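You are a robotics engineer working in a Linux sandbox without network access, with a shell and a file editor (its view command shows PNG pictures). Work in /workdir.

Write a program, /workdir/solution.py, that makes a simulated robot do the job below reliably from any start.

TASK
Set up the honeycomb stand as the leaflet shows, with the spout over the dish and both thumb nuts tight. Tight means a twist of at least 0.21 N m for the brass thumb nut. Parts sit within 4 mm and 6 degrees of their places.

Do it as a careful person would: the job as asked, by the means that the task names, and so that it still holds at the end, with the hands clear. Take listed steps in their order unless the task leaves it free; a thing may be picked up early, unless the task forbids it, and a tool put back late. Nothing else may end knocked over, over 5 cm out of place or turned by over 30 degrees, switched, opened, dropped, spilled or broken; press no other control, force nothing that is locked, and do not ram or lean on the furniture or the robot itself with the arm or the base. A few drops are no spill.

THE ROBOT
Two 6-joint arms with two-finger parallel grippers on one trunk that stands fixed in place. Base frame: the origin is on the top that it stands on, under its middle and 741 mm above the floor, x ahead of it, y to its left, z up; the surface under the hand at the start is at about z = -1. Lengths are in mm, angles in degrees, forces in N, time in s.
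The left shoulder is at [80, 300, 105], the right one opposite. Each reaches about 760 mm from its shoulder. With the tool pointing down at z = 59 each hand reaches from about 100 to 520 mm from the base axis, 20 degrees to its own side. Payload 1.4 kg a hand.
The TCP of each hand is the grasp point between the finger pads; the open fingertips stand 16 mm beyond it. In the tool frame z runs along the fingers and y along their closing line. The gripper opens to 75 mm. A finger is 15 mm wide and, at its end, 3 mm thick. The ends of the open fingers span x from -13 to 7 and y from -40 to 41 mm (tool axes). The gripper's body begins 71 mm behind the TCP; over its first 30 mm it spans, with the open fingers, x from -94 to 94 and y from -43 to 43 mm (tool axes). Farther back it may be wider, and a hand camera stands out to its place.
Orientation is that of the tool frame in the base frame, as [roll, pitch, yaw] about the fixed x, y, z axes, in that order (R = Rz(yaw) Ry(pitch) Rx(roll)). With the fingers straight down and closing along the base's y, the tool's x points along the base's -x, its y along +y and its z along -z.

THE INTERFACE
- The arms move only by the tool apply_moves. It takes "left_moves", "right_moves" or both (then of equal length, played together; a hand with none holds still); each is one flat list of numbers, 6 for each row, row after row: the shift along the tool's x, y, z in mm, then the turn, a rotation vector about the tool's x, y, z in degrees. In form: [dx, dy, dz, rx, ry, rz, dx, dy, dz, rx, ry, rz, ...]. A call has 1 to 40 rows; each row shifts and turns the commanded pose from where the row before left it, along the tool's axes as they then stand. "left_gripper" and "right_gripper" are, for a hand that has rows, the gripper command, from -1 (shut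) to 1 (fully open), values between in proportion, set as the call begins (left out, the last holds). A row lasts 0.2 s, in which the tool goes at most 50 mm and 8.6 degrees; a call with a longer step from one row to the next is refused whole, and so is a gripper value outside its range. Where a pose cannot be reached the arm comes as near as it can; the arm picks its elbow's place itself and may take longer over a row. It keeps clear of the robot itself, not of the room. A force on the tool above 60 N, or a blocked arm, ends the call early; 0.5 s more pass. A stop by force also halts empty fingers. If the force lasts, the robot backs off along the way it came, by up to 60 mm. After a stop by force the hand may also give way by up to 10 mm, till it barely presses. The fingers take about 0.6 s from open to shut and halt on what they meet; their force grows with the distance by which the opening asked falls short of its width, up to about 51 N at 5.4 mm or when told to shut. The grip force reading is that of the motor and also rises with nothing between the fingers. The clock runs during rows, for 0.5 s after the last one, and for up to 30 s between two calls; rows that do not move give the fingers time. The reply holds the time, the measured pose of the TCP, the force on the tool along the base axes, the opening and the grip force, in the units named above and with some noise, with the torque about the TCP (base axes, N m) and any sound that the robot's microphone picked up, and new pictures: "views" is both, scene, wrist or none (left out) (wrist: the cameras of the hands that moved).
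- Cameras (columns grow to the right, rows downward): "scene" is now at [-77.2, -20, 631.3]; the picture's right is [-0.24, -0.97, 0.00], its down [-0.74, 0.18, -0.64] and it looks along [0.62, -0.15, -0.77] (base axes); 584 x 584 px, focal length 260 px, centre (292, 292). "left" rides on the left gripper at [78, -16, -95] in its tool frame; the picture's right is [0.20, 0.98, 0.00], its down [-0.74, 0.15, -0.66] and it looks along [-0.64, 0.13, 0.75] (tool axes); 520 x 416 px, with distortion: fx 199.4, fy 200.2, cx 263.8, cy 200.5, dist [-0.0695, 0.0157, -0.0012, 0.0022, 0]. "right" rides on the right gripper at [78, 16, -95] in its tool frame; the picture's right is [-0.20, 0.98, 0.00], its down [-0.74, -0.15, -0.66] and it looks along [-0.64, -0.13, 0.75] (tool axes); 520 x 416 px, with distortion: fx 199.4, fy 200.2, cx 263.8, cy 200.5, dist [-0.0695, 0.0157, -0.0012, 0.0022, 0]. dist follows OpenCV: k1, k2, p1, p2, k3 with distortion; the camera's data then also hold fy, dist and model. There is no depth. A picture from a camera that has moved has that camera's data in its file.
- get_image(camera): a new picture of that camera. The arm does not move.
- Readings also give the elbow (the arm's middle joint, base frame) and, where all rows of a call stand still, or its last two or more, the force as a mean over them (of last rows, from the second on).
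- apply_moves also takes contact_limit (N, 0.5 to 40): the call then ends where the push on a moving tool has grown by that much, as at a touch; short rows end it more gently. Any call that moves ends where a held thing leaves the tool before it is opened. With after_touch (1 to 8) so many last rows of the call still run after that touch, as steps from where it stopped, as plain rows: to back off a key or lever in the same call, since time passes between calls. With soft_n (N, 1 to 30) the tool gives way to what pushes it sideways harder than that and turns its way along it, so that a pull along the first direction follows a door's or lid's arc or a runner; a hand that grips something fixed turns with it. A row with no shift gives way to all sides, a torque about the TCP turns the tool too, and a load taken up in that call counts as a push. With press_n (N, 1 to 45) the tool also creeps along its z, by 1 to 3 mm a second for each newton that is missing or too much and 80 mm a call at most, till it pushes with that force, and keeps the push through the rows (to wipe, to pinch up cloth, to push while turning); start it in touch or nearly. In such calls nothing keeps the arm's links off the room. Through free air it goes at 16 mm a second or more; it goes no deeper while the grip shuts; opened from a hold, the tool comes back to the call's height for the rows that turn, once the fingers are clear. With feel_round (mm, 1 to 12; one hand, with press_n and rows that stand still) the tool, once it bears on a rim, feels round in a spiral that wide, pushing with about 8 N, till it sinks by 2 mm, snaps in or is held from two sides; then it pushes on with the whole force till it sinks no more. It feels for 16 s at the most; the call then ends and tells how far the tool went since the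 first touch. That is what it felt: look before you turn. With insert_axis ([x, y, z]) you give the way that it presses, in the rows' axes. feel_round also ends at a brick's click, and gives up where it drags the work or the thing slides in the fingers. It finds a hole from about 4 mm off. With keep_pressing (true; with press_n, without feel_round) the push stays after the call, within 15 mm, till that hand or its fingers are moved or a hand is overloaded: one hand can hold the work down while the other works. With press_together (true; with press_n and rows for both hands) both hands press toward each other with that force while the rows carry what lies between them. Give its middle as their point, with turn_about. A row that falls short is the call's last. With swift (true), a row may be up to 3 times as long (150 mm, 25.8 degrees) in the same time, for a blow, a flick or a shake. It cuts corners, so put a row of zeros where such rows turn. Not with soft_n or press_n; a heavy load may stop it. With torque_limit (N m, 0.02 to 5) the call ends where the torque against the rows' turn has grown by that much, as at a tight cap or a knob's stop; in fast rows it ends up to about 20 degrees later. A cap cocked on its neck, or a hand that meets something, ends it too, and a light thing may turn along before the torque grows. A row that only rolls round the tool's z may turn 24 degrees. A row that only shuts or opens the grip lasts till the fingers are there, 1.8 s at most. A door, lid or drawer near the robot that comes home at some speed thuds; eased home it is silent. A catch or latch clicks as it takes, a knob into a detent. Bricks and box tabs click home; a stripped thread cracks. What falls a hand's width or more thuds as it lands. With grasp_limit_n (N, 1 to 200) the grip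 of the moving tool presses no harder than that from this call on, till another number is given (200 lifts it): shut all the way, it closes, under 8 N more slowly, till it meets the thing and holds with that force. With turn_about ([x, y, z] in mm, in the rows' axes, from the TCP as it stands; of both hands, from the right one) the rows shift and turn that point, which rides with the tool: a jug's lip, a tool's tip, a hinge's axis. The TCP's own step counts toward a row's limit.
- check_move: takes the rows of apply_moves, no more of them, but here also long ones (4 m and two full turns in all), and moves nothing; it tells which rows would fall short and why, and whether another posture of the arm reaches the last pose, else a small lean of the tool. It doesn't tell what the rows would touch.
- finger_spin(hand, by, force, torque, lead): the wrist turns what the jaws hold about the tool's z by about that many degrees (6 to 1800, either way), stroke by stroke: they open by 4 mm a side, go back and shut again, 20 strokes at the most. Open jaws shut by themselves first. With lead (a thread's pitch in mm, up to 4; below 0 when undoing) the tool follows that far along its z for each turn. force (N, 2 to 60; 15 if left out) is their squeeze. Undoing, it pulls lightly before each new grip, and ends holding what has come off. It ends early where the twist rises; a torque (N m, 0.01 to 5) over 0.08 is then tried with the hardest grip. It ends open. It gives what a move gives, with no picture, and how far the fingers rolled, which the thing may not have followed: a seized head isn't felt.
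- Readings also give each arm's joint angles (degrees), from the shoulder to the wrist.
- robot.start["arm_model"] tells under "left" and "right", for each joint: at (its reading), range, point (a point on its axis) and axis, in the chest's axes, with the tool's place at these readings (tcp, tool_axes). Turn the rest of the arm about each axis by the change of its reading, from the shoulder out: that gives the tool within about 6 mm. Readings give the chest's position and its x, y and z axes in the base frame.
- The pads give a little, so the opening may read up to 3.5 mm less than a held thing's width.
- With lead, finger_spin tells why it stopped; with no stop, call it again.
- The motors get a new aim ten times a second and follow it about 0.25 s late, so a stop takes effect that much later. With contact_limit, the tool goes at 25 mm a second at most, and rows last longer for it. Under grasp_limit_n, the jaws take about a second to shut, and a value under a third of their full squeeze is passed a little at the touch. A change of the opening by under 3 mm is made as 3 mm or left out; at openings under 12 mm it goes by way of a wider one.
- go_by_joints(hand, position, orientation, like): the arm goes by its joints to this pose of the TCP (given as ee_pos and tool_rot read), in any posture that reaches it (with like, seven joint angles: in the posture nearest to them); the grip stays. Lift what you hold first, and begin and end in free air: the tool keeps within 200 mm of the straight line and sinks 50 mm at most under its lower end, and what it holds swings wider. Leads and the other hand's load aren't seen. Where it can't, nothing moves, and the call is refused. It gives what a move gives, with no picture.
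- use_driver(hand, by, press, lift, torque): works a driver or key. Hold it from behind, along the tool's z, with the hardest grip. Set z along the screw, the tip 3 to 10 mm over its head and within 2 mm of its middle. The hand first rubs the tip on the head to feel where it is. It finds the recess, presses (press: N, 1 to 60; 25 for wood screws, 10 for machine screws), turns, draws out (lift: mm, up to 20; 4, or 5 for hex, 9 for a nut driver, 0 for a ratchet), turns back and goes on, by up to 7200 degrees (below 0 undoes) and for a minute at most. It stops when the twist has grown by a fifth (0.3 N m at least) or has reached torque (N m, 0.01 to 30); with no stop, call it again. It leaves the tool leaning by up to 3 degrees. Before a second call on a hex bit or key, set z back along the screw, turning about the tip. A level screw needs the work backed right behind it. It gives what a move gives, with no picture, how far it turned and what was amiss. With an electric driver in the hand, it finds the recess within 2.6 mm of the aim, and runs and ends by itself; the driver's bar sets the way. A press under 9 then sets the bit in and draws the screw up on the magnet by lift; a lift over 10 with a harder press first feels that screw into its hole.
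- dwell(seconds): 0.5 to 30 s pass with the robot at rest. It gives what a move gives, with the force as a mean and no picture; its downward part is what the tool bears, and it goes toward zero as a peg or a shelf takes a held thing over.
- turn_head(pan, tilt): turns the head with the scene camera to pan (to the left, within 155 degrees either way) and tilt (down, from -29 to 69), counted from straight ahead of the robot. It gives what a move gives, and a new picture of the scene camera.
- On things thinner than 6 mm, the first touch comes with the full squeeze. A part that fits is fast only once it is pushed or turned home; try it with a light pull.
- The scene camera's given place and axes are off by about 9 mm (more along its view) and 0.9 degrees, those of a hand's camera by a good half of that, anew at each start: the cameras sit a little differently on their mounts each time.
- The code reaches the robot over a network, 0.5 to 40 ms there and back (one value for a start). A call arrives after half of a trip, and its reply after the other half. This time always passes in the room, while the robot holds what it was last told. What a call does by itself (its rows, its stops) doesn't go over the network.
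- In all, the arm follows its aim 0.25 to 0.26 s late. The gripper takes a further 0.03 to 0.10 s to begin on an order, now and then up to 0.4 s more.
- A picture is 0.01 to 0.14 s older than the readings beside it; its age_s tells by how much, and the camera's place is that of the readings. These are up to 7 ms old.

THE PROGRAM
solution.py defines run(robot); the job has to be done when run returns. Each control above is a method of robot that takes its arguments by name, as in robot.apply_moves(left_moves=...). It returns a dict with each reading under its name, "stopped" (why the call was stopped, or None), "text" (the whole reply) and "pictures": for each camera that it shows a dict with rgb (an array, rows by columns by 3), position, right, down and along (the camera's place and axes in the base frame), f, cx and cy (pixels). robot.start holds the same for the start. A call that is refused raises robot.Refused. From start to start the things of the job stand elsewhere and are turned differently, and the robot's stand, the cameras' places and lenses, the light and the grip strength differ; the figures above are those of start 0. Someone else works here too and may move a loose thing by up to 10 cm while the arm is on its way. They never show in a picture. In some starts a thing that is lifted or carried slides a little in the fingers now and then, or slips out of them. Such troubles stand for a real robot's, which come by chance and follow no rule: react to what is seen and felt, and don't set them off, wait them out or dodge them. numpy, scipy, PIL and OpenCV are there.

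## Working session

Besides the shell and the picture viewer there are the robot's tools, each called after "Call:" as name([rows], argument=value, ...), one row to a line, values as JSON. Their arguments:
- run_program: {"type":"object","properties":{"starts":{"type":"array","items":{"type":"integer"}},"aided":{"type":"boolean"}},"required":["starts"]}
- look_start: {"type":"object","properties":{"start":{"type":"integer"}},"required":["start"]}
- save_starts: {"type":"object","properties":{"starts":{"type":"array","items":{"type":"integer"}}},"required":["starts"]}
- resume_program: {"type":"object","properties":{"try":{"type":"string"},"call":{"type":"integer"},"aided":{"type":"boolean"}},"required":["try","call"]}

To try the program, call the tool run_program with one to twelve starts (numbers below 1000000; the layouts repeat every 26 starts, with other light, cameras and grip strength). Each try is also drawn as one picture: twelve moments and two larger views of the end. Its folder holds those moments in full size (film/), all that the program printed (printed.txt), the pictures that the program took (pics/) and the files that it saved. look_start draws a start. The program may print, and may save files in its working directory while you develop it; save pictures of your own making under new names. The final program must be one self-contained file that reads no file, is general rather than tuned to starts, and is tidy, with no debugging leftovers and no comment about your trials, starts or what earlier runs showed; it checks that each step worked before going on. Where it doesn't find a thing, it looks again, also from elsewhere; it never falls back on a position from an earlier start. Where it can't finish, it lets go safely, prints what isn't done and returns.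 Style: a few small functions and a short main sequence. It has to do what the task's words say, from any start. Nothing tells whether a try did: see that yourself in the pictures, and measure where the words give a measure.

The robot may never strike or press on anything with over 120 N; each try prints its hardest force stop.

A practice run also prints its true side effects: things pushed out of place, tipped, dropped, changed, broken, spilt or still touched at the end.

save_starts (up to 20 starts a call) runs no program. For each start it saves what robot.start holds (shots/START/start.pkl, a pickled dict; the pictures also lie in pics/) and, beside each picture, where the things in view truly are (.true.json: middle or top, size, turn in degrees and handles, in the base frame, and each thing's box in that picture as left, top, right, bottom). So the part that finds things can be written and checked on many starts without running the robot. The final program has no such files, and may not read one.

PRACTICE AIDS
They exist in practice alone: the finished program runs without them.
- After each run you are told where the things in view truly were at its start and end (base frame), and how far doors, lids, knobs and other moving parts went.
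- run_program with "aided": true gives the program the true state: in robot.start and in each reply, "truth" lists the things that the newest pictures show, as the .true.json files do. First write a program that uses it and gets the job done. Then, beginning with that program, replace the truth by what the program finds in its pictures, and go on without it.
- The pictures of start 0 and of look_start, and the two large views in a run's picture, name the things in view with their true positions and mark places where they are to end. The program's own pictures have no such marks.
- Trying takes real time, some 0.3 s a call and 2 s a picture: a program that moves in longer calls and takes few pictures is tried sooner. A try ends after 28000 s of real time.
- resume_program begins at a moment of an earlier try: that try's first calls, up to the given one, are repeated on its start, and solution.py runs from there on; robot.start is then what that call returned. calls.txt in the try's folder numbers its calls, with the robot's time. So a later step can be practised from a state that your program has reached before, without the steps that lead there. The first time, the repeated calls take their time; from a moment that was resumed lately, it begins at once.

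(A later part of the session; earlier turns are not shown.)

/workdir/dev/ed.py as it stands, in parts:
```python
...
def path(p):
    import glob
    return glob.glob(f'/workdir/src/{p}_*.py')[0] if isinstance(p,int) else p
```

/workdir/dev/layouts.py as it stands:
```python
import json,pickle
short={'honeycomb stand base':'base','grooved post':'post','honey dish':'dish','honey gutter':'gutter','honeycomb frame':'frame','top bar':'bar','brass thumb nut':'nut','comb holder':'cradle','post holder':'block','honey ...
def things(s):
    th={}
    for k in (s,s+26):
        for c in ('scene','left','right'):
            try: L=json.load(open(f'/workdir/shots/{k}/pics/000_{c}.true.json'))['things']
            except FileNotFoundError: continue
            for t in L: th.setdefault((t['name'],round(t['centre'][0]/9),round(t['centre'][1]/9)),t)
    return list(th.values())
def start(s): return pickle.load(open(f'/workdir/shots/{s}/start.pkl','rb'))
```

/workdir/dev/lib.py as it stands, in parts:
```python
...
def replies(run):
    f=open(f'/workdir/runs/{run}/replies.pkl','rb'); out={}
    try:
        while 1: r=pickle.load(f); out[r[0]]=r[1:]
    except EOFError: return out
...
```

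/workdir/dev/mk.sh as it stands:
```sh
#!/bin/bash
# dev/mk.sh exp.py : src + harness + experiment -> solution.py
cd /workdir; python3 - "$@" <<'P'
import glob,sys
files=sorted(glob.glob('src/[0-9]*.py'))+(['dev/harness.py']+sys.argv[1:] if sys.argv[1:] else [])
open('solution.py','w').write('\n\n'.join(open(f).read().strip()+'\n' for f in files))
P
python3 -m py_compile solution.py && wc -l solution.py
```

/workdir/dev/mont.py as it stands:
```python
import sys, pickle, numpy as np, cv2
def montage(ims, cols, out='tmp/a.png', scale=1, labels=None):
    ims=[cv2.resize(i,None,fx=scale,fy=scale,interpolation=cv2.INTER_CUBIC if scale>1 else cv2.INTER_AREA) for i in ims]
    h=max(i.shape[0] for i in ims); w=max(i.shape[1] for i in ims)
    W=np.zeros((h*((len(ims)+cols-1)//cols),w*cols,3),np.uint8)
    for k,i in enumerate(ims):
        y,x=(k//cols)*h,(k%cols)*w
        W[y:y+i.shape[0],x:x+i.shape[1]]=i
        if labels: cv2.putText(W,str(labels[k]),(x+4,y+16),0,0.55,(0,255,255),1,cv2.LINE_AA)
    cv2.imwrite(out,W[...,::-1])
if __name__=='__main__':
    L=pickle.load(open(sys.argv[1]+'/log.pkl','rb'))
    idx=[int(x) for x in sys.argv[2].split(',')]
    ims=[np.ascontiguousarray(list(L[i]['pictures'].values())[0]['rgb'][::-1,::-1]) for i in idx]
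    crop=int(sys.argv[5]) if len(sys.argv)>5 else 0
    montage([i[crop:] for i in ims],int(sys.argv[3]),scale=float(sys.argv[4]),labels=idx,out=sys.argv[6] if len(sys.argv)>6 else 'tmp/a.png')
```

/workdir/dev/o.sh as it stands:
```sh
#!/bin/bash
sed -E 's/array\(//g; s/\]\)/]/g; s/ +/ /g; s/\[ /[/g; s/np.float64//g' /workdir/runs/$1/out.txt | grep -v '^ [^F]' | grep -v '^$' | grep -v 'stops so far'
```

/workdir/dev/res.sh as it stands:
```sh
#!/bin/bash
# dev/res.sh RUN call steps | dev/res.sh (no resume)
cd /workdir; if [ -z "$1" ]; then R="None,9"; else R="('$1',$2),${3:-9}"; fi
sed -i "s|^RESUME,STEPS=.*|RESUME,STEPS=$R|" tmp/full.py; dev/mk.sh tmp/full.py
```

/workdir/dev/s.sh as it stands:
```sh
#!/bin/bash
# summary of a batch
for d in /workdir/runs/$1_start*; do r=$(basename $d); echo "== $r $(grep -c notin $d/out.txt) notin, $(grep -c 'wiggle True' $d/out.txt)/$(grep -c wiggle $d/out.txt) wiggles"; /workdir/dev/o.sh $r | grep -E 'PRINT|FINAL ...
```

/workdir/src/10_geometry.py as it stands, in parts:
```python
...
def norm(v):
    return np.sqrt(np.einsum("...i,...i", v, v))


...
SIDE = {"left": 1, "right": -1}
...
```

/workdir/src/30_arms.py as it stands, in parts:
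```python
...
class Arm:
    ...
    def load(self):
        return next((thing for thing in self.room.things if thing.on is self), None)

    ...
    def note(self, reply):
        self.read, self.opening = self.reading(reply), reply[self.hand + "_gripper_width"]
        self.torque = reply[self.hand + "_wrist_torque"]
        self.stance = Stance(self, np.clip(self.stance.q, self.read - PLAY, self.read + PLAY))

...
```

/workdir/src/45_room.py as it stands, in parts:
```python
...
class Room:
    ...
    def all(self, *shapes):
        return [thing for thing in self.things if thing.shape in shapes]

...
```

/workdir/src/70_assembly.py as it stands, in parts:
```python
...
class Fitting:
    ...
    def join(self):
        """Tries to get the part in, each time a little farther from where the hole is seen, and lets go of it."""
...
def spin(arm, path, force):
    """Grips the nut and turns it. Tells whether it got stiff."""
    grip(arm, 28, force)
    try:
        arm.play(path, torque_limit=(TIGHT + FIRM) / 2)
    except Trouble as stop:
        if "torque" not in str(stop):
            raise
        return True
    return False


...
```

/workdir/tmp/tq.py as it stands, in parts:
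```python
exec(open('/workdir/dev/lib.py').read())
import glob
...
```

Call:
resume_program(try="040_start277", call=489, aided=true)

```text
start 277: the program ran to its end; ended at 1732 s after 158 calls; force stops 0; side effects: none; picture: runs/043_start277/film.png
truly, at the start (base frame, mm): honeycomb stand base middle [227.0, 42.0, 14.0], turned 134.0 degrees; grooved post middle [433.0, 29.0, 102.0], turned 119.0 degrees; grooved post middle [346.0, 354.0, 102.0], turned -2.0 degrees; honey dish middle [242.0, -186.0, 15.0], turned 14.0 degrees; honey gutter middle [531.0, -333.0, 8.0], turned -85.0 degrees; honeycomb frame middle [458.0, 295.0, 53.0], turned -85.0 degrees; top bar middle [347.0, -314.0, 3.0], turned -91.0 degrees; brass thumb nut middle [487.0, -57.0, 5.0], turned -97.0 degrees; brass thumb nut middle [488.0, -123.0, 5.0], turned 127.0 degrees; comb holder middle [458.0, 295.0, 8.0], turned -85.0 degrees; post holder middle [275.0, 306.0, 37.0], turned -84.0 degrees; honeycomb stand leaflet middle [648.0, 51.0, 130.0], turned -83.0 degrees
truly, at the end (base frame, mm): honeycomb stand base middle [227.0, 42.0, 14.0], turned 134.0 degrees; grooved post middle [130.0, 101.0, 111.0], turned -46.0 degrees; grooved post middle [283.0, -57.0, 111.0], turned 134.0 degrees; honey gutter middle [221.0, 37.0, 83.0], turned 134.0 degrees; honeycomb frame middle [206.0, 22.0, 144.0], turned -46.0 degrees; top bar middle [207.0, 23.0, 202.0], turned 134.0 degrees; brass thumb nut middle [127.0, 103.0, 216.0], turned -97.0 degrees; brass thumb nut middle [286.0, -60.0, 216.0], turned 53.0 degrees; post holder middle [275.0, 306.0, 37.0], turned -84.0 degrees
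```

```bash
cd /workdir && cat > tmp/cn.py <<'P'
import glob,sys,numpy as np
for f in sorted(glob.glob(f'/workdir/runs/{sys.argv[1]}*/cinch_*.npy')):
    L=np.load(f); y=L[:,2]; k=np.flatnonzero(~np.isnan(y)); k=k[k>=2]
    print(f.split('/')[-2][-3:],f.split('_')[-1][:-4],'G%.0f'%L[-1,6],'T',' '.join(f'{100*v:.0f}' for v in L[:,1]))
    if len(k): print('      hand/nut',' '.join(f'{L[2,0]-L[i,0]:.0f}/{(y[k[0]]-y[i]+180)%360-180:.0f}' for i in k[1::max(1,len(k)//7)]))
P
tail -14 runs/043*/out.txt | cut -c1-200; python3 tmp/cn.py 043
```

```text
[499 1394s 19r]  conf thumb nut 1 [1.1] [0.2 0.7 -1.0] 0.5
[499 1394s 19r]  took  right 26.9 [-0.6 5.7 17.5]
[507 1422s 55r]  conf base 4 [1.2] [0.3 -2.8 0.0] 0.6
[507 1422s 56r]  conf thumb nut 4 [1.0] [-1.4 -0.4 1.7] 0.8
[508 1426s 60r]  settled [-0.1 0.7 3.5] [113.3 29.6 219.0]y129t0 [-114.4 29.8 228.0]y-48t0
[511 1431s 70r]  IN [0.4 0.7 0.9] [113.3 29.6 219.0]y129t0 [-113.7 29.1 225.0]y-79t0 
[514 1434s 75r]  stroke right 50 125.0
[520 1451s 87r]  conf thumb nut 2 [0.9] [-0.0 -0.1 0.2] 0.1
[612 1680s 412r] STOP stopped in row 8 (right hand): the torque grew by the amount asked; the commanded pose is now the measured one
[612 1680s 412r] TEXT stopped in row 8 (right hand): the torque grew by the amount asked; the commanded pose is now the measured one
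[642 1719s 489r] CINCH 25 0.42
[643 1720s 490r] PRINT thumb nut: tight at 0.42 N m
[645 1722s 493r]  insp 2 1.2 [-0.5 1.0 0.6 -0.4 -0.4 -0.1] [113.3 29.6 219.0]y129t0 [-114.4 28.4 219.0]y-81t0
[647 1732s 499r] FINAL dish  | post [109.8 28.8 114.0]y-180t0 [-110.1 28.5 114.0]y0t0 | tter [0.6 7.8 86.0]y0t0 | rame [0.2 29.0 147.0]y-180t0 |  bar [0.2 27.6 205.0]y0t180 |  nut [113.3 29.6 219.0]y1
277 642 G59 T 0 -2 1 -6 7 12 15 14 13 16 17 21 20 21 24 28 26 26 32 31 36 39 42 46 46
      hand/nut 3/-1 5/0 8/3 11/6 14/8 17/11 19/13 22/15 25/18 27/20 30/22
```

```bash
cd /workdir && cp -r src bak/src_10 && dev/res.sh
```

```text
1884 solution.py
```

Call:
run_program(starts=[294,296,297,298,300,301,304,307,308,309,310,312], aided=true)

```text
start 294: the program ran to its end; ended at 1527 s after 618 calls; force stops 0; side effects: none; picture: runs/044_start294/film.png
truly, at the start (base frame, mm): honeycomb stand base middle [294.0, 35.0, 8.0], turned 10.0 degrees; grooved post middle [193.0, 445.0, 95.0], turned 124.0 degrees; grooved post middle [469.0, 311.0, 95.0], turned -169.0 degrees; honey dish middle [212.0, -231.0, 8.0], turned 88.0 degrees; honey gutter middle [425.0, -267.0, 2.0], turned -95.0 degrees; honeycomb frame middle [355.0, 269.0, 47.0], turned -75.0 degrees; top bar middle [317.0, -207.0, -3.0], turned -81.0 degrees; brass thumb nut middle [170.0, -144.0, -1.0], turned -77.0 degrees; brass thumb nut middle [527.0, -344.0, -1.0], turned 111.0 degrees; comb holder middle [355.0, 269.0, 2.0], turned -75.0 degrees; post holder middle [224.0, 317.0, 5.0], turned -85.0 degrees; honeycomb stand leaflet middle [584.0, 38.0, 124.0], turned -86.0 degrees
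truly, at the end (base frame, mm): honeycomb stand base middle [294.0, 35.0, 8.0], turned 10.0 degrees; grooved post middle [180.0, 44.0, 104.0], turned 9.0 degrees; grooved post middle [397.0, 82.0, 104.0], turned -171.0 degrees; honey dish middle [299.0, -5.0, 35.0], turned -113.0 degrees; honey gutter middle [292.0, 43.0, 77.0], turned 10.0 degrees; top bar middle [287.0, 64.0, 196.0], turned -170.0 degrees; brass thumb nut middle [176.0, 44.0, 210.0], turned -160.0 degrees; brass thumb nut middle [401.0, 83.0, 210.0], turned 164.0 degrees

start 296: the program ran to its end; ended at 1745 s after 694 calls; force stops 0; side effects: none; picture: runs/044_start296/film.png
truly, at the start (base frame, mm): honeycomb stand base middle [257.0, 110.0, 12.0], turned 5.0 degrees; grooved post middle [273.0, 520.0, 99.0], turned -52.0 degrees; grooved post middle [448.0, 180.0, 99.0], turned 23.0 degrees; honey dish middle [220.0, -210.0, 12.0], turned -170.0 degrees; honey gutter middle [557.0, -210.0, 6.0], turned -152.0 degrees; honeycomb frame middle [435.0, 373.0, 51.0], turned -75.0 degrees; top bar middle [372.0, -229.0, 1.0], turned -87.0 degrees; brass thumb nut middle [372.0, -49.0, 3.0], turned -8.0 degrees; brass thumb nut middle [238.0, -49.0, 3.0], turned 161.0 degrees; comb holder middle [435.0, 373.0, 6.0], turned -75.0 degrees; post holder middle [266.0, 395.0, 35.0], turned -85.0 degrees; honeycomb stand leaflet middle [641.0, 115.0, 127.0], turned -83.0 degrees
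truly, at the end (base frame, mm): honeycomb stand base middle [258.0, 109.0, 12.0], turned 5.0 degrees; grooved post middle [146.0, 128.0, 108.0], turned 4.0 degrees; grooved post middle [365.0, 148.0, 108.0], turned -175.0 degrees; honey dish middle [262.0, 68.0, 39.0], turned 46.0 degrees; honey gutter middle [257.0, 118.0, 80.0], turned 5.0 degrees; honeycomb frame middle [256.0, 139.0, 141.0], turned 5.0 degrees; top bar middle [256.0, 138.0, 199.0], turned -174.0 degrees; brass thumb nut middle [368.0, 148.0, 213.0], turned -48.0 degrees; brass thumb nut middle [142.0, 128.0, 213.0], turned 87.0 degrees; post holder middle [266.0, 395.0, 35.0], turned -85.0 degrees

start 297: the program ran to its end; ended at 1606 s after 659 calls; force stops 0; side effects: none; picture: runs/044_start297/film.png
truly, at the start (base frame, mm): honeycomb stand base middle [389.0, -26.0, 8.0], turned 85.0 degrees; grooved post middle [203.0, 22.0, 96.0], turned -122.0 degrees; grooved post middle [381.0, 255.0, 96.0], turned 31.0 degrees; honey dish middle [239.0, -139.0, 8.0], turned 147.0 degrees; honey gutter middle [455.0, -319.0, 2.0], turned -86.0 degrees; honeycomb frame middle [469.0, 316.0, 47.0], turned -86.0 degrees; top bar middle [280.0, -368.0, -3.0], turned -102.0 degrees; brass thumb nut middle [581.0, -386.0, -1.0], turned 143.0 degrees; brass thumb nut middle [123.0, -194.0, -1.0], turned 122.0 degrees; post holder middle [293.0, 270.0, 5.0], turned -89.0 degrees; comb holder middle [469.0, 316.0, 2.0], turned -86.0 degrees; honeycomb stand leaflet middle [621.0, -69.0, 124.0], turned -91.0 degrees
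truly, at the end (base frame, mm): honeycomb stand base middle [389.0, -26.0, 8.0], turned 85.0 degrees; grooved post middle [350.0, -132.0, 105.0], turned 85.0 degrees; grooved post middle [370.0, 86.0, 105.0], turned -95.0 degrees; honey gutter middle [381.0, -25.0, 77.0], turned 85.0 degrees; honeycomb frame middle [359.0, -23.0, 138.0], turned 85.0 degrees; top bar middle [360.0, -23.0, 196.0], turned 84.0 degrees; brass thumb nut middle [370.0, 90.0, 210.0], turned -174.0 degrees; brass thumb nut middle [350.0, -136.0, 210.0], turned -160.0 degrees

start 298: the program ran to its end; ended at 1663 s after 684 calls; force stops 0; side effects: none; picture: runs/044_start298/film.png
truly, at the start (base frame, mm): honeycomb stand base middle [324.0, -63.0, 9.0], turned -10.0 degrees; grooved post middle [544.0, 190.0, 96.0], turned 53.0 degrees; grooved post middle [157.0, 148.0, 96.0], turned -3.0 degrees; honey gutter middle [663.0, -477.0, 3.0], turned -36.0 degrees; honeycomb frame middle [440.0, 223.0, 48.0], turned -83.0 degrees; top bar middle [305.0, -376.0, -2.0], turned -105.0 degrees; brass thumb nut middle [413.0, -321.0, 0.0], turned 136.0 degrees; brass thumb nut middle [488.0, -259.0, 0.0], turned -79.0 degrees; comb holder middle [440.0, 223.0, 3.0], turned -83.0 degrees; post holder middle [312.0, 178.0, 6.0], turned -86.0 degrees; honeycomb stand leaflet middle [636.0, -139.0, 124.0], turned -79.0 degrees
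truly, at the end (base frame, mm): honeycomb stand base middle [324.0, -63.0, 9.0], turned -10.0 degrees; grooved post middle [438.0, -53.0, 105.0], turned 169.0 degrees; grooved post middle [221.0, -16.0, 105.0], turned -11.0 degrees; honey dish middle [318.0, -103.0, 36.0], turned 105.0 degrees; honey gutter middle [326.0, -55.0, 78.0], turned -10.0 degrees; top bar middle [328.0, -33.0, 197.0], turned -10.0 degrees; brass thumb nut middle [217.0, -15.0, 211.0], turned 98.0 degrees; brass thumb nut middle [442.0, -54.0, 211.0], turned -163.0 degrees

start 300: the program ran to its end; ended at 2146 s after 915 calls; force stops 0; side effects: none; picture: runs/044_start300/film.png
truly, at the start (base frame, mm): honeycomb stand base middle [339.0, 140.0, 15.0], turned -173.0 degrees; grooved post middle [172.0, 372.0, 103.0], turned 176.0 degrees; grooved post middle [555.0, 390.0, 103.0], turned 83.0 degrees; honey dish middle [94.0, -83.0, 15.0], turned 60.0 degrees; honey gutter middle [560.0, -221.0, 9.0], turned -10.0 degrees; honeycomb frame middle [396.0, 393.0, 54.0], turned -99.0 degrees; top bar middle [277.0, -276.0, 4.0], turned -90.0 degrees; brass thumb nut middle [367.0, -14.0, 6.0], turned 63.0 degrees; brass thumb nut middle [385.0, -116.0, 6.0], turned 10.0 degrees; comb holder middle [396.0, 393.0, 9.0], turned -99.0 degrees; post holder middle [274.0, 364.0, 12.0], turned -86.0 degrees; honeycomb stand leaflet middle [615.0, 126.0, 131.0], turned -89.0 degrees
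truly, at the end (base frame, mm): honeycomb stand base middle [339.0, 140.0, 15.0], turned -173.0 degrees; grooved post middle [233.0, 98.0, 112.0], turned 6.0 degrees; grooved post middle [451.0, 123.0, 112.0], turned -174.0 degrees; honey dish middle [334.0, 181.0, 42.0], turned 34.0 degrees; honey gutter middle [339.0, 132.0, 84.0], turned -174.0 degrees; honeycomb frame middle [342.0, 110.0, 145.0], turned -173.0 degrees; top bar middle [342.0, 111.0, 203.0], turned 7.0 degrees; brass thumb nut middle [229.0, 98.0, 217.0], turned -13.0 degrees; brass thumb nut middle [455.0, 124.0, 217.0], turned 6.0 degrees; post holder middle [274.0, 364.0, 12.0], turned -86.0 degrees

start 301: the program ran to its end; ended at 1884 s after 789 calls; force stops 0; side effects: none; picture: runs/044_start301/film.png
truly, at the start (base frame, mm): honeycomb stand base middle [233.0, -57.0, 14.0], turned -127.0 degrees; grooved post middle [215.0, 170.0, 102.0], turned 169.0 degrees; grooved post middle [374.0, 347.0, 102.0], turned -164.0 degrees; honey dish middle [175.0, -425.0, 14.0], turned -116.0 degrees; honey gutter middle [531.0, -444.0, 8.0], turned -169.0 degrees; honeycomb frame middle [481.0, 225.0, 53.0], turned -89.0 degrees; top bar middle [324.0, -383.0, 3.0], turned -72.0 degrees; brass thumb nut middle [218.0, -274.0, 5.0], turned -77.0 degrees; brass thumb nut middle [414.0, -183.0, 5.0], turned 66.0 degrees; post holder middle [333.0, 210.0, 11.0], turned -95.0 degrees; comb holder middle [481.0, 225.0, 8.0], turned -89.0 degrees; honeycomb stand leaflet middle [645.0, -17.0, 130.0], turned -91.0 degrees
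truly, at the end (base frame, mm): honeycomb stand base middle [238.0, -50.0, 14.0], turned -134.0 degrees; grooved post middle [182.0, -149.0, 111.0], turned 46.0 degrees; grooved post middle [335.0, 8.0, 111.0], turned -135.0 degrees; honey dish middle [208.0, -22.0, 41.0], turned 175.0 degrees; honey gutter middle [243.0, -56.0, 83.0], turned -134.0 degrees; honeycomb frame middle [259.0, -71.0, 144.0], turned -134.0 degrees; top bar middle [258.0, -71.0, 202.0], turned 46.0 degrees; brass thumb nut middle [179.0, -152.0, 216.0], turned -128.0 degrees; brass thumb nut middle [338.0, 11.0, 216.0], turned -16.0 degrees

start 304: the program ran to its end; ended at 1598 s after 656 calls; force stops 0; side effects: none; picture: runs/044_start304/film.png
truly, at the start (base frame, mm): honeycomb stand base middle [290.0, 113.0, 16.0], turned 151.0 degrees; grooved post middle [496.0, 233.0, 104.0], turned 165.0 degrees; grooved post middle [362.0, 312.0, 104.0], turned -59.0 degrees; honey dish middle [219.0, -147.0, 16.0], turned 77.0 degrees; honey gutter middle [549.0, -205.0, 10.0], turned 107.0 degrees; honeycomb frame middle [445.0, 424.0, 55.0], turned -83.0 degrees; top bar middle [377.0, -282.0, 5.0], turned 98.0 degrees; brass thumb nut middle [503.0, 66.0, 7.0], turned -86.0 degrees; brass thumb nut middle [252.0, -340.0, 7.0], turned -26.0 degrees; post holder middle [289.0, 403.0, 13.0], turned -85.0 degrees; comb holder middle [445.0, 424.0, 10.0], turned -83.0 degrees
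truly, at the end (base frame, mm): honeycomb stand base middle [267.0, 83.0, 16.0], turned 132.0 degrees; grooved post middle [319.0, -17.0, 113.0], turned 132.0 degrees; grooved post middle [172.0, 145.0, 113.0], turned -48.0 degrees; honey dish middle [297.0, 110.0, 43.0], turned -107.0 degrees; honey gutter middle [261.0, 78.0, 85.0], turned 132.0 degrees; honeycomb frame middle [246.0, 64.0, 146.0], turned 132.0 degrees; top bar middle [245.0, 64.0, 204.0], turned -47.0 degrees; brass thumb nut middle [321.0, -20.0, 218.0], turned -105.0 degrees; brass thumb nut middle [169.0, 148.0, 218.0], turned 74.0 degrees; post holder middle [289.0, 403.0, 13.0], turned -85.0 degrees; comb holder middle [445.0, 424.0, 10.0], turned -83.0 degrees

start 307: the program ran to its end; ended at 1809 s after 766 calls; force stops 0; side effects: none; picture: runs/044_start307/film.png
truly, at the start (base frame, mm): honeycomb stand base middle [291.0, -58.0, 12.0], turned 9.0 degrees; grooved post middle [182.0, 121.0, 100.0], turned 19.0 degrees; grooved post middle [222.0, 358.0, 100.0], turned -51.0 degrees; honey dish middle [285.0, -362.0, 12.0], turned 21.0 degrees; honey gutter middle [509.0, -430.0, 6.0], turned -79.0 degrees; honeycomb frame middle [505.0, 201.0, 51.0], turned -101.0 degrees; top bar middle [390.0, -370.0, 1.0], turned -85.0 degrees; brass thumb nut middle [144.0, -283.0, 3.0], turned -162.0 degrees; brass thumb nut middle [134.0, -202.0, 3.0], turned 34.0 degrees; post holder middle [353.0, 258.0, 9.0], turned -94.0 degrees; comb holder middle [505.0, 201.0, 6.0], turned -101.0 degrees; honeycomb stand leaflet middle [665.0, -44.0, 128.0], turned -96.0 degrees
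truly, at the end (base frame, mm): honeycomb stand base middle [291.0, -58.0, 12.0], turned 9.0 degrees; grooved post middle [395.0, -12.0, 109.0], turned -172.0 degrees; grooved post middle [178.0, -46.0, 109.0], turned 8.0 degrees; honey dish middle [297.0, -98.0, 39.0], turned 57.0 degrees; honey gutter middle [290.0, -50.0, 81.0], turned 9.0 degrees; honeycomb frame middle [286.0, -29.0, 142.0], turned -171.0 degrees; top bar middle [286.0, -30.0, 200.0], turned 9.0 degrees; brass thumb nut middle [174.0, -46.0, 214.0], turned -73.0 degrees; brass thumb nut middle [399.0, -12.0, 214.0], turned -171.0 degrees

start 308: the program ran to its end; ended at 1718 s after 692 calls; force stops 0; side effects: none; picture: runs/044_start308/film.png
truly, at the start (base frame, mm): honeycomb stand base middle [388.0, 107.0, 11.0], turned -102.0 degrees; grooved post middle [425.0, 591.0, 99.0], turned 129.0 degrees; grooved post middle [536.0, 212.0, 99.0], turned 63.0 degrees; honey dish middle [258.0, -275.0, 11.0], turned -114.0 degrees; honey gutter middle [458.0, -225.0, 5.0], turned -124.0 degrees; honeycomb frame middle [533.0, 428.0, 50.0], turned -96.0 degrees; top bar middle [152.0, 83.0, 0.0], turned -86.0 degrees; brass thumb nut middle [520.0, 22.0, 2.0], turned -169.0 degrees; brass thumb nut middle [223.0, -101.0, 2.0], turned 51.0 degrees; post holder middle [358.0, 442.0, 8.0], turned 85.0 degrees; comb holder middle [533.0, 428.0, 5.0], turned -96.0 degrees; honeycomb stand leaflet middle [675.0, 124.0, 127.0], turned -95.0 degrees
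truly, at the end (base frame, mm): honeycomb stand base middle [388.0, 107.0, 11.0], turned -102.0 degrees; grooved post middle [439.0, 209.0, 108.0], turned -102.0 degrees; grooved post middle [395.0, -6.0, 108.0], turned 78.0 degrees; honey dish middle [349.0, 117.0, 38.0], turned -157.0 degrees; honey gutter middle [396.0, 106.0, 80.0], turned -102.0 degrees; honeycomb frame middle [417.0, 102.0, 141.0], turned 78.0 degrees; top bar middle [417.0, 102.0, 199.0], turned -101.0 degrees; brass thumb nut middle [440.0, 213.0, 213.0], turned 44.0 degrees; brass thumb nut middle [394.0, -10.0, 213.0], turned -29.0 degrees; post holder middle [358.0, 442.0, 8.0], turned 85.0 degrees

start 309: the program ran to its end; ended at 1579 s after 630 calls; force stops 0; side effects: none; picture: runs/044_start309/film.png
truly, at the start (base frame, mm): honeycomb stand base middle [309.0, 10.0, 13.0], turned 25.0 degrees; grooved post middle [172.0, 198.0, 100.0], turned -141.0 degrees; grooved post middle [368.0, 389.0, 100.0], turned 31.0 degrees; honey dish middle [143.0, -432.0, 13.0], turned -131.0 degrees; honey gutter middle [483.0, -338.0, 7.0], turned -174.0 degrees; honeycomb frame middle [474.0, 306.0, 52.0], turned -88.0 degrees; top bar middle [315.0, -339.0, 2.0], turned -85.0 degrees; brass thumb nut middle [275.0, -173.0, 4.0], turned -25.0 degrees; brass thumb nut middle [185.0, -243.0, 4.0], turned 50.0 degrees; comb holder middle [474.0, 306.0, 7.0], turned -88.0 degrees; post holder middle [313.0, 272.0, 10.0], turned -92.0 degrees; honeycomb stand leaflet middle [638.0, 22.0, 128.0], turned -91.0 degrees
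truly, at the end (base frame, mm): honeycomb stand base middle [309.0, 10.0, 13.0], turned 25.0 degrees; grooved post middle [397.0, 83.0, 109.0], turned -156.0 degrees; grooved post middle [197.0, -10.0, 109.0], turned 24.0 degrees; honey dish middle [327.0, -26.0, 40.0], turned 169.0 degrees; honey gutter middle [306.0, 18.0, 82.0], turned 25.0 degrees; honeycomb frame middle [297.0, 37.0, 143.0], turned 25.0 degrees; top bar middle [297.0, 37.0, 201.0], turned 26.0 degrees; brass thumb nut middle [400.0, 85.0, 215.0], turned -101.0 degrees; brass thumb nut middle [193.0, -11.0, 215.0], turned 33.0 degrees

start 310: the program ran to its end; ended at 1890 s after 770 calls; force stops 0; side effects: none; picture: runs/044_start310/film.png
truly, at the start (base frame, mm): honeycomb stand base middle [473.0, 82.0, 11.0], turned -145.0 degrees; grooved post middle [449.0, 426.0, 99.0], turned -174.0 degrees; grooved post middle [650.0, 73.0, 99.0], turned 122.0 degrees; honey dish middle [90.0, -54.0, 11.0], turned -161.0 degrees; honey gutter middle [268.0, -212.0, 5.0], turned 61.0 degrees; honeycomb frame middle [741.0, 260.0, 50.0], turned -144.0 degrees; top bar middle [200.0, -92.0, 0.0], turned -146.0 degrees; brass thumb nut middle [326.0, 213.0, 2.0], turned -41.0 degrees; brass thumb nut middle [150.0, 206.0, 2.0], turned 94.0 degrees; post holder middle [629.0, 344.0, 8.0], turned 40.0 degrees; honeycomb stand leaflet middle [664.0, -84.0, 127.0], turned -139.0 degrees; egg pan leaflet middle [735.0, -304.0, 127.0], turned 40.0 degrees; comb holder middle [741.0, 260.0, 5.0], turned -144.0 degrees; slotted bridge middle [666.0, -578.0, -1.0], turned 40.0 degrees
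truly, at the end (base frame, mm): honeycomb stand base middle [470.0, 84.0, 11.0], turned -144.0 degrees; grooved post middle [577.0, 125.0, 108.0], turned -145.0 degrees; grooved post middle [398.0, -3.0, 108.0], turned 35.0 degrees; honey dish middle [447.0, 117.0, 38.0], turned 80.0 degrees; honey gutter middle [476.0, 78.0, 80.0], turned -144.0 degrees; honeycomb frame middle [487.0, 62.0, 141.0], turned 36.0 degrees; top bar middle [488.0, 61.0, 199.0], turned -144.0 degrees; brass thumb nut middle [580.0, 127.0, 213.0], turned -2.0 degrees; brass thumb nut middle [395.0, -6.0, 213.0], turned -49.0 degrees

start 312: the program ran to its end; ended at 1662 s after 702 calls; force stops 0; side effects: none; picture: runs/044_start312/film.png
truly, at the start (base frame, mm): honeycomb stand base middle [355.0, -46.0, 16.0], turned -95.0 degrees; grooved post middle [194.0, -52.0, 103.0], turned 42.0 degrees; grooved post middle [498.0, 86.0, 103.0], turned 177.0 degrees; honey dish middle [206.0, -301.0, 16.0], turned 80.0 degrees; honey gutter middle [231.0, -492.0, 10.0], turned -60.0 degrees; honeycomb frame middle [435.0, 262.0, 55.0], turned -93.0 degrees; top bar middle [492.0, -390.0, 5.0], turned 136.0 degrees; brass thumb nut middle [502.0, -17.0, 7.0], turned 103.0 degrees; brass thumb nut middle [113.0, -100.0, 7.0], turned -180.0 degrees; comb holder middle [435.0, 262.0, 10.0], turned -93.0 degrees; post holder middle [272.0, 238.0, 13.0], turned -85.0 degrees; honeycomb stand leaflet middle [641.0, -6.0, 131.0], turned -84.0 degrees
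truly, at the end (base frame, mm): honeycomb stand base middle [355.0, -46.0, 16.0], turned -95.0 degrees; grooved post middle [374.0, -158.0, 112.0], turned 85.0 degrees; grooved post middle [393.0, 60.0, 112.0], turned -96.0 degrees; honey dish middle [315.0, -42.0, 43.0], turned 78.0 degrees; honey gutter middle [363.0, -47.0, 84.0], turned -95.0 degrees; honeycomb frame middle [385.0, -49.0, 145.0], turned 85.0 degrees; top bar middle [383.0, -49.0, 203.0], turned -94.0 degrees; brass thumb nut middle [374.0, -162.0, 217.0], turned 17.0 degrees; brass thumb nut middle [394.0, 64.0, 217.0], turned -112.0 degrees
```

```bash
cd /workdir && python3 tmp/cn.py 044
```

```text
294 456 G45 T 0 4 -1 17 18 21 29 26 26 32 31 36 32 34 26 28 27 24 22 18 19 16 19 14 12 14 9 18 5 23 37 40 44 50 55
      hand/nut 2/1 8/7 13/10 19/11 25/12 31/12 37/12 41/13
294 613 G53 T -2 0 0 10 21 17 19 25 28 26 29 38 39 41 42 44 48 51
      hand/nut 2/2 4/4 7/7 10/10 13/12 15/15 18/18
296 522 G58 T 1 1 0 10 20 19 27 24 25 31 29 31 38 41 46 49 46 53 56
      hand/nut 2/1 5/4 7/7 10/9 13/12 15/14 18/17 20/19
296 688 G58 T -3 0 5 9 15 13 17 17 18 22 16 20 26 23 29 25 37 27 40 34 36 47 48
      hand/nut 3/2 5/5 8/8 11/10 13/13 16/16 19/18 22/21 24/24 27/26
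297 488 G50 T 0 0 0 12 21 27 27 30 32 34 30 27 27 24 22 18 17 14 13 11 4 -1 -9 -17 -16 -10 -1 11 18 18 27 30 31 35 39 40 41 45 46 50
      hand/nut 2/2 7/6 13/8 19/8 26/7 33/6 37/7 41/9 47/12
297 654 G56 T 1 -2 -1 8 12 3 5 3 -6 -3 -14 -19 -3 7 18 15 15 17 20 19 29 37 35 34 32 29 28 34 40 35 47 42 43 46 41 43 45 39 36 34 34
      hand/nut 2/0 9/0 15/-1 19/1 25/5 30/10 35/14 41/18 47/20 54/22
298 493 G58 T -2 2 0 23 25 27 29 31 39 34 36 39 44 38 45 47 57
      hand/nut 2/2 4/5 7/7 10/10 12/12 15/15 18/16
298 679 G58 T 1 2 0 14 14 13 17 14 11 8 9 5 5 1 3 3 -15 0 11 12 16 19 18 17 26 24 25 28 30 36 35 39 40 44 44 48 48
      hand/nut 2/0 8/1 14/1 20/1 24/1 30/5 36/11 41/16 47/20
300 572 G54 T 1 0 1 -4 -5 -9 -15 -3 7
      hand/nut 3/0 6/0 9/0
300 591 G54 T -1 2 2 -4 -3 -6 -20 -13 7
      hand/nut 2/0 6/-1 9/0
300 610 G48 T 0 2 -1 1 1 -5 -3 -15 -19
      hand/nut 3/1 6/0 9/0
300 629 G55 T 1 0 2 -2 -1 -3 1 -7 -19
      hand/nut 2/0 5/0 9/-1
300 648 G54 T 5 0 2 5 1 1 -3 -8 -10
      hand/nut 3/0 6/0 9/0
300 667 G54 T 2 0 4 0 7 5 -3 -5 -1
      hand/nut 3/0 5/0 8/0
300 696 G54 T 1 -1 0 4 9 2 0 -3 -4
      hand/nut 3/0 6/0 8/0
300 730 G54 T 0 0 2 6 10 7 2 3 -4 -7 1 -20 -6 11 17 24 28 34 40 41 43 44 76 51
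      hand/nut 2/0 5/0 8/0 11/0 14/0 16/0 19/1 21/2 24/5 27/7
300 910 G54 T 3 -3 0 12 19 19 21 25 22 21 20 18 17 16 17 13 8 1 6 6 8 6 -11 -17 -4 3 17 26 25 34 35 38 40 43 45 45 49 55
      hand/nut 1/2 7/5 13/5 20/6 25/6 32/5 36/6 41/10 46/14
301 553 G51 T 1 0 1 6 4 2 -1 -4 2
      hand/nut 3/1 6/1 8/1
301 602 G51 T -3 3 1 10 11 4 3 1 5 -3 4 19 16 19 19 19 21 20 16 23 24 29 29 23 23 31 31 27 32 34 39 35 45 36 47 46 43 50 48
      hand/nut 3/1 8/1 14/1 19/5 25/10 31/16 36/21 42/26 47/31
301 779 G51 T 4 -2 0 13 22 17 10 7 11 11 13 7 3 6 -1 -1 7 9 4 8 13 15 23 20 17 25 24 28 28 27 28 37 36 42 43 41 45 44 38 40 34
      hand/nut 2/0 8/1 14/2 20/2 25/2 30/7 36/12 42/17 47/21 53/27
304 475 G56 T 2 -2 1 16 14 23 20 24 19 26 27 29 37 42 38 43 52 46 51 54
      hand/nut 2/2 5/4 8/7 10/9 13/12 15/14 18/17 21/19
304 647 G57 T 3 0 1 13 12 21 14 15 18 15 18 14 25 28 20 30 24 30 32 25 29 27 37 31 19 32 26 42 35 40 39 32 38 38 29 31 31 31 39 39 37
      hand/nut 2/2 8/8 13/13 19/18 24/23 30/29 35/34 41/40 46/45 52/51
307 519 G60 T 2 2 0 4 5 12 8 9 11 9 10 8 10 10 12 11 8 11 12 11 12 13 11 14 15 10 15 9 14 14 13 19 18 19 14 11 11 5 2 3 6
      hand/nut 2/2 8/8 14/14 20/20 25/25 31/30 36/36 42/41 48/41 55/41
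307 551 G60 T 2 1 1 12 10 7 5 -2 -6 -4 4 -25 -7 -1 6 22 23 35 40 42 48 50
      hand/nut 2/0 5/0 9/-1 11/0 15/-1 17/0 19/0 21/0 24/1
307 710 G57 T 1 -3 -1 7 1 7 0 1 -5
      hand/nut 2/0 6/0 8/0
307 761 G60 T -4 0 -2 8 10 6 6 0 -2 -2 -7 -14 -18 -23 -1 0 10 13 22 19 27 23 24 25 27 35 32 37 42 41 45 43 47 43 39 39 41 35 33 30 28
      hand/nut 2/0 8/0 14/0 19/-1 24/2 30/7 35/12 41/15 47/17 53/18
308 535 G51 T 1 2 -1 -3 3 18 16 22 26 24 27 36 32 31 38 37 43 41 46 47 48
      hand/nut 2/1 5/2 8/4 10/7 13/9 16/12 19/15 21/17 24/19
308 687 G51 T 1 -1 3 14 13 17 20 18 22 23 29 35 39 37 43 73 48
      hand/nut 2/3 5/6 8/8 10/11 13/13 16/16 18/19
309 468 G53 T 0 -2 2 18 20 27 26 33 31 33 40 40 43 39 41 48 52
      hand/nut 2/2 4/5 7/8 10/10 12/13 15/16 18/18
309 625 G53 T -2 2 5 10 13 15 18 20 16 16 22 13 26 22 22 30 35 32 33 40 30 45 41 49 53
      hand/nut 2/2 5/4 7/7 10/9 13/12 16/14 19/17 21/19 24/22 27/24 30/27
310 608 G60 T 3 2 4 13 21 24 28 25 30 35 35 35 31 37 42 39 30 37 34 39 85 44 48 52 50
      hand/nut 1/1 4/4 6/6 9/9 12/11 15/13 18/14 21/14 24/17 26/19 29/22
310 765 G60 T 5 4 0 11 16 13 18 18 16 22 25 28 24 29 33 40 35 41 40 49 48 48 51 51
      hand/nut 2/2 5/4 8/7 10/9 13/12 16/15 19/17 22/20 24/23 27/25
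312 489 G51 T 1 1 0 16 22 27 31 32 33 32 35 37 34 44 46 46 49 56
      hand/nut 1/2 4/4 7/7 10/10 13/13 15/15 18/18
312 663 G44 T -2 -1 3 14 13 15 12 15 16 17 19 22 17 21 18 25 19 23 28 23 24 28 29 29 30 36 37 32 28 34 41 38 31 28 34 30 28 23 12 14 17
      hand/nut 3/3 8/8 13/13 19/18 25/23 30/27 36/29 42/31 48/32 55/32
312 697 G51 T 3 3 0 17 19 22 16 19 17 19 22 26 25 29 30 36 41 39 37 47 44 45 53 49
      hand/nut 2/0 5/0 8/0 11/0 13/1 15/2 18/4 21/6 24/9 26/11
```

```bash
cd /workdir && cat > tmp/bm.py <<'P'
exec(open('/workdir/dev/lib.py').read())
for run in sys.argv[1:]:
    R=replies(run); last=None; print(run)
    for n,(name,kw,r) in R.items():
        b=[t for t in r.get('truth',[]) if 'stand base' in t['name']]
        if b:
            v=np.r_[b[0]['centre'],b[0]['yaw'],b[0]['tilt']]
            if last is None or np.abs(v-last).max()>1.5:
                h=([h for h in SIDE if h+'_moves' in kw]+['left'])[0]
                print(' ',n,v,h,r[h+'_force'],r[h+'_wrist_torque'],r[h+'_gripper_width']); last=v
P
python3 tmp/bm.py 044_start304 044_start301 044_start310; python3 -c "
import numpy as np; np.set_printoptions(precision=1,suppress=True,linewidth=200)
for f in ('304/cinch_647','304/cinch_475','301/cinch_602','301/cinch_779'): print(f); print(np.load('runs/044_start'+f+'.npy')[::2,3:6].T)"; dev/s.sh 044 150 | grep -v FINAL
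```

```text
044_start304
  1 [290. 113.  16. 151.   0.] left [-0.4, -0.4, -0.9] [0.03, 0.0, -0.02] 75.0
  626 [288. 110.  16. 149.   0.] right [0.3, -0.2, 1.4] [0.03, -0.01, 0.25] 26.8
  628 [286. 109.  16. 149.   0.] right [0.8, 0.3, 0.1] [0.0, -0.05, 0.27] 26.8
  630 [285. 106.  16. 147.   0.] right [1.2, 0.6, 1.5] [-0.06, 0.01, 0.31] 26.8
  631 [283. 104.  16. 146.   0.] right [0.2, 1.1, 0.3] [0.02, -0.02, 0.19] 26.8
  633 [281. 101.  16. 144.   0.] right [0.7, 2.0, -0.4] [-0.02, -0.05, 0.26] 26.8
  636 [280.  99.  16. 143.   0.] right [1.4, 1.6, 0.8] [-0.15, -0.06, 0.4] 26.8
  638 [278.  96.  16. 141.   0.] right [0.5, 0.9, 0.3] [-0.12, -0.14, 0.32] 26.8
  639 [277.  94.  16. 140.   0.] right [0.2, 1.9, 0.5] [-0.11, -0.13, 0.38] 26.8
  641 [274.  91.  16. 138.   0.] right [-0.3, 1.0, 1.6] [-0.08, -0.13, 0.29] 26.8
  643 [272.  88.  16. 136.   0.] right [0.3, 0.9, 1.4] [-0.04, -0.13, 0.31] 26.8
  645 [269.  86.  16. 134.   0.] right [0.6, 2.2, 0.8] [-0.1, -0.09, 0.39] 26.8
  647 [267.  83.  16. 132.   0.] right [0.0, 0.9, 1.6] [-0.06, -0.09, 0.37] 26.8
044_start301
  1 [ 233.  -57.   14. -127.    0.] left [-2.5, 0.1, -4.0] [0.0, -0.03, 0.01] 75.0
  598 [ 235.  -56.   14. -128.    0.] left [-1.4, 0.7, 1.7] [0.08, 0.16, 0.47] 25.3
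  600 [ 237.  -56.   14. -130.    0.] left [-1.4, 0.4, 2.0] [0.07, 0.14, 0.43] 25.3
  602 [ 240.  -57.   14. -131.    0.] left [-0.6, 0.2, 0.7] [0.04, 0.08, 0.48] 25.3
  776 [ 239.  -55.   14. -132.    0.] left [-0.2, -1.4, 1.2] [0.06, 0.2, 0.44] 25.3
  778 [ 239.  -52.   14. -133.    0.] left [0.4, -1.4, 1.3] [0.0, 0.17, 0.4] 25.3
  779 [ 238.  -50.   14. -134.    0.] left [-1.2, 0.1, 1.5] [0.0, 0.18, 0.34] 25.3
044_start310
  1 [ 473.   82.   11. -145.    0.] left [-1.2, 0.0, -3.1] [0.01, -0.08, -0.03] 75.1
  164 [ 470.   84.   11. -144.    0.] left [2.7, -2.8, 0.4] [-0.21, -0.17, -0.05] 20.5
304/cinch_647
[[ 1.3  0.8  1.4  1.   0.6  0.6  1.1  0.7  0.9  1.7  1.6  1.5  0.2  0.7 -0.5  0.4  0.2 -0.3  0.3  0.6  0. ]
 [ 1.   0.9  2.1  0.9  0.8  1.8  1.5  0.1  1.4  0.6 -0.1  0.5  1.1  2.   1.5  1.7  1.9  1.   0.9  2.2  0.9]
 [-0.3  0.5 -0.1  0.7  0.5 -0.2  0.  -0.1  0.7  0.9  1.7  0.7  0.3 -0.4  1.1  0.8  0.5  1.6  1.4  0.8  1.6]]
304/cinch_475
[[ 0.9  0.   0.  -0.5 -0.4  0.8 -0.1 -0.2 -0.5 -0.8]
 [-1.2 -1.5 -0.8 -0.1 -1.8 -1.2 -0.6 -1.5 -0.3 -1.5]
 [ 0.9  0.7 -0.1  0.   1.3 -1.1 -0.7  0.1 -0.9  0. ]]
301/cinch_602
[[-1.8 -0.6  0.  -0.6 -0.6 -0.6  0.2 -1.1 -0.3  0.1 -0.9 -1.3  0.2 -2.1 -1.6 -1.  -2.5 -1.4 -1.4 -0.6]
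 [-1.6 -0.4 -1.  -0.1 -0.9 -0.6 -1.4  0.3 -0.9 -1.1 -0.9 -0.3  1.5  1.   0.8  0.6  1.3  0.7  0.4  0.2]
 [ 0.2  0.1 -0.3 -0.4  0.6  0.3  0.1  0.5 -0.3  0.6  0.7  0.6  1.1  1.8  1.6  2.   1.2  1.7  2.   0.7]]
301/cinch_779
[[ 0.9  0.  -1.3 -0.5 -0.3 -0.4  0.4  0.9  0.2  0.6  1.4  1.2  0.7  1.2  0.2  0.  -0.8  1.  -0.3  0.7 -1.2]
 [ 0.1 -0.8 -1.8 -0.1 -0.6 -0.8 -0.3 -0.6 -0.8 -0.6  0.1 -0.3 -0.6 -0.8 -0.4 -0.4 -1.  -1.  -0.5 -0.1  0.1]
 [ 0.3  0.6 -0.5  1.3 -0.6  0.   0.6 -0.2 -0.5 -0.2  0.8  2.5  1.4  1.   0.6  1.4  1.7  2.4  2.   1.4  1.5]]
== 044_start294 1 notin, 0/0 wiggles
[457 1157s] PRINT thumb nut: tight at 0.44 N m
[614 1516s] PRINT thumb nut: tight at 0.44 N m
== 044_start296 1 notin, 3/3 wiggles
[523 1374s] PRINT thumb nut: tight at 0.48 N m
[689 1731s] PRINT thumb nut: tight at 0.40 N m
== 044_start297 0 notin, 1/1 wiggles
[147 438s] PRINT post: it slid in the fingers
[489 1233s] PRINT thumb nut: tight at 0.45 N m
[655 1596s] PRINT thumb nut: tight at 0.37 N m
== 044_start298 1 notin, 5/6 wiggles
[303 793s] PRINT top bar: it slid in the fingers
[494 1257s] PRINT thumb nut: tight at 0.45 N m
[680 1652s] PRINT thumb nut: tight at 0.43 N m
== 044_start300 0 notin, 0/0 wiggles
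[95 320s] TEXT left hand out of reach,  (row 22: the arm would meet the robot's body; short by 1 mm and 4 degrees)
[96 321s] PRINT post: out of reach
[380 1023s] PRINT thumb nut: the thumb nut is not where it was
[433 1172s] found thumb nut [302.3 -58.9 8] up1
[668 1645s] PRINT thumb nut: it does not get tight
[731 1740s] PRINT thumb nut: tight at 0.44 N m
[911 2135s] PRINT thumb nut: tight at 0.45 N m
== 044_start301 0 notin, 0/0 wiggles
[346 888s] PRINT thumb nut: stopped in row 6 (right hand): the held thing left the tool
[401 1039s] found thumb nut [218.7 -274.3 8] up1
[603 1471s] PRINT thumb nut: tight at 0.46 N m
[780 1851s] PRINT thumb nut: tight at 0.40 N m
== 044_start304 0 notin, 1/1 wiggles
[476 1197s] PRINT thumb nut: tight at 0.50 N m
[648 1566s] PRINT thumb nut: tight at 0.36 N m
== 044_start307 0 notin, 0/0 wiggles
[552 1332s] PRINT thumb nut: tight at 0.41 N m
[762 1796s] PRINT thumb nut: tight at 0.35 N m
== 044_start308 1 notin, 3/4 wiggles
[154 434s] PRINT post: no free path
[536 1356s] PRINT thumb nut: tight at 0.45 N m
[688 1707s] PRINT thumb nut: tight at 0.42 N m
== 044_start309 0 notin, 0/0 wiggles
[469 1207s] PRINT thumb nut: tight at 0.43 N m
[626 1566s] PRINT thumb nut: tight at 0.43 N m
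== 044_start310 2 notin, 2/4 wiggles
[211 593s] PRINT gutter: the gutter is not where it was
[264 746s] found gutter [316.2 -236.3 11] up1
[609 1505s] PRINT thumb nut: tight at 0.47 N m
[766 1877s] PRINT thumb nut: tight at 0.45 N m
== 044_start312 1 notin, 0/1 wiggles
[490 1224s] PRINT thumb nut: tight at 0.45 N m
[698 1651s] PRINT thumb nut: tight at 0.44 N m
```

```bash
cd /workdir && cat > tmp/bm2.py <<'P'
exec(open('/workdir/dev/lib.py').read())
import glob,os
out=[]
for d in sorted(glob.glob('/workdir/runs/0[2-4]*_start*')):
    if not os.path.exists(d+'/replies.pkl'): continue
    run=d.split('/')[-1]; R=replies(run); last=None; seen=False
    for n,(name,kw,r) in R.items():
        if 'torque_limit' in kw and r['stopped'] and 'torque' in r['stopped']: seen=True
        b=[t for t in r.get('truth',[]) if t['name'].endswith('top bar')]
        if b and 'views' in kw and all(len(v)==6 for k,v in kw.items() if k.endswith('moves')):
            v=np.r_[b[0]['centre'][:2],b[0]['yaw']]
            if seen and last is not None: out.append((run,n,round(norm((v-last)[:2])),((v-last)[2]+180)%360-180))
            last=v; seen=False
print(len(out),[o for o in out if abs(o[3])>2 or o[2]>5])
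P
python3 tmp/bm2.py; ls runs/044_start304/ck_* runs/044_start301/ck_* runs/044_start300/ck_* | xargs -n1 basename | tr '\n' ' '
```

```text
213 [('044_start301', 605, 7, np.float64(-3.0)), ('044_start301', 782, 7, np.float64(-3.0)), ('044_start304', 650, 38, np.float64(-19.0))]
ck_101.pkl ck_168.pkl ck_236.pkl ck_300.pkl ck_344.pkl ck_376.pkl ck_433.pkl ck_55.pkl ck_673.pkl ck_733.pkl ck_83.pkl ck_127.pkl ck_194.pkl ck_237.pkl ck_301.pkl ck_335.pkl ck_401.pkl ck_55.pkl ck_605.pkl ck_85.pkl ck_123.pkl ck_157.pkl ck_222.pkl ck_264.pkl ck_319.pkl ck_478.pkl ck_55.pkl ck_85.pkl 
```

```bash
cd /workdir && cat runs/0[34]*/out.txt | grep " stroke " | awk '{print $NF}' | sort -n | uniq -c | tr '\n' ';'; echo; python3 - <<'P'
import glob,numpy as np
for dec in (0.009,0.012):
    o=[]
    for f in sorted(glob.glob('/workdir/runs/044*/cinch_*.npy')):
        L=np.load(f); t=np.r_[0,0,L[3:,1]-np.median(L[:3,1])]; w=0.45
        if len(L)<10: continue
        for k in range(3,len(t)+1):
            b=np.median(t[k-3:k]); w-=dec*(b>0.25)
            if b>max(w,0.25): o.append(f'{f[-17:-14]}:{b:.2f}@{k+1}/{len(L)}'); break
        else: o.append(f'{f[-17:-14]}:no')
    print(dec,' '.join(o))
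P
```

```text
      3 87.5;      4 90.0;      3 107.5;      3 110.0;      3 112.5;      1 115.0;      8 117.5;      5 120.0;      6 122.5;     78 125.0;
0.009 294:0.37@32/35 294:0.41@15/18 296:0.45@16/19 296:0.47@23/23 297:0.35@35/40 297:0.41@31/41 298:0.39@13/17 298:0.43@35/37 300:0.43@22/24 300:0.43@35/38 301:0.38@33/39 301:0.42@35/41 304:0.41@16/20 304:0.39@30/41 307:no 307:0.47@22/22 307:0.39@29/41 308:0.40@18/21 308:0.42@16/17 309:0.40@12/17 309:0.39@23/25 310:0.36@21/25 310:0.44@21/24 312:0.43@15/18 312:0.39@32/41 312:0.41@21/24
0.012 294:0.37@32/35 294:0.39@14/18 296:0.40@15/19 296:0.47@23/23 297:0.35@35/40 297:0.36@30/41 298:0.39@13/17 298:0.39@34/37 300:0.41@21/24 300:0.40@34/38 301:0.38@33/39 301:0.42@35/41 304:0.41@16/20 304:0.34@29/41 307:no 307:0.47@22/22 307:0.39@29/41 308:0.40@18/21 308:0.42@16/17 309:0.40@12/17 309:0.38@22/25 310:0.36@17/25 310:0.44@21/24 312:0.36@14/18 312:0.35@31/41 312:0.41@21/24
```

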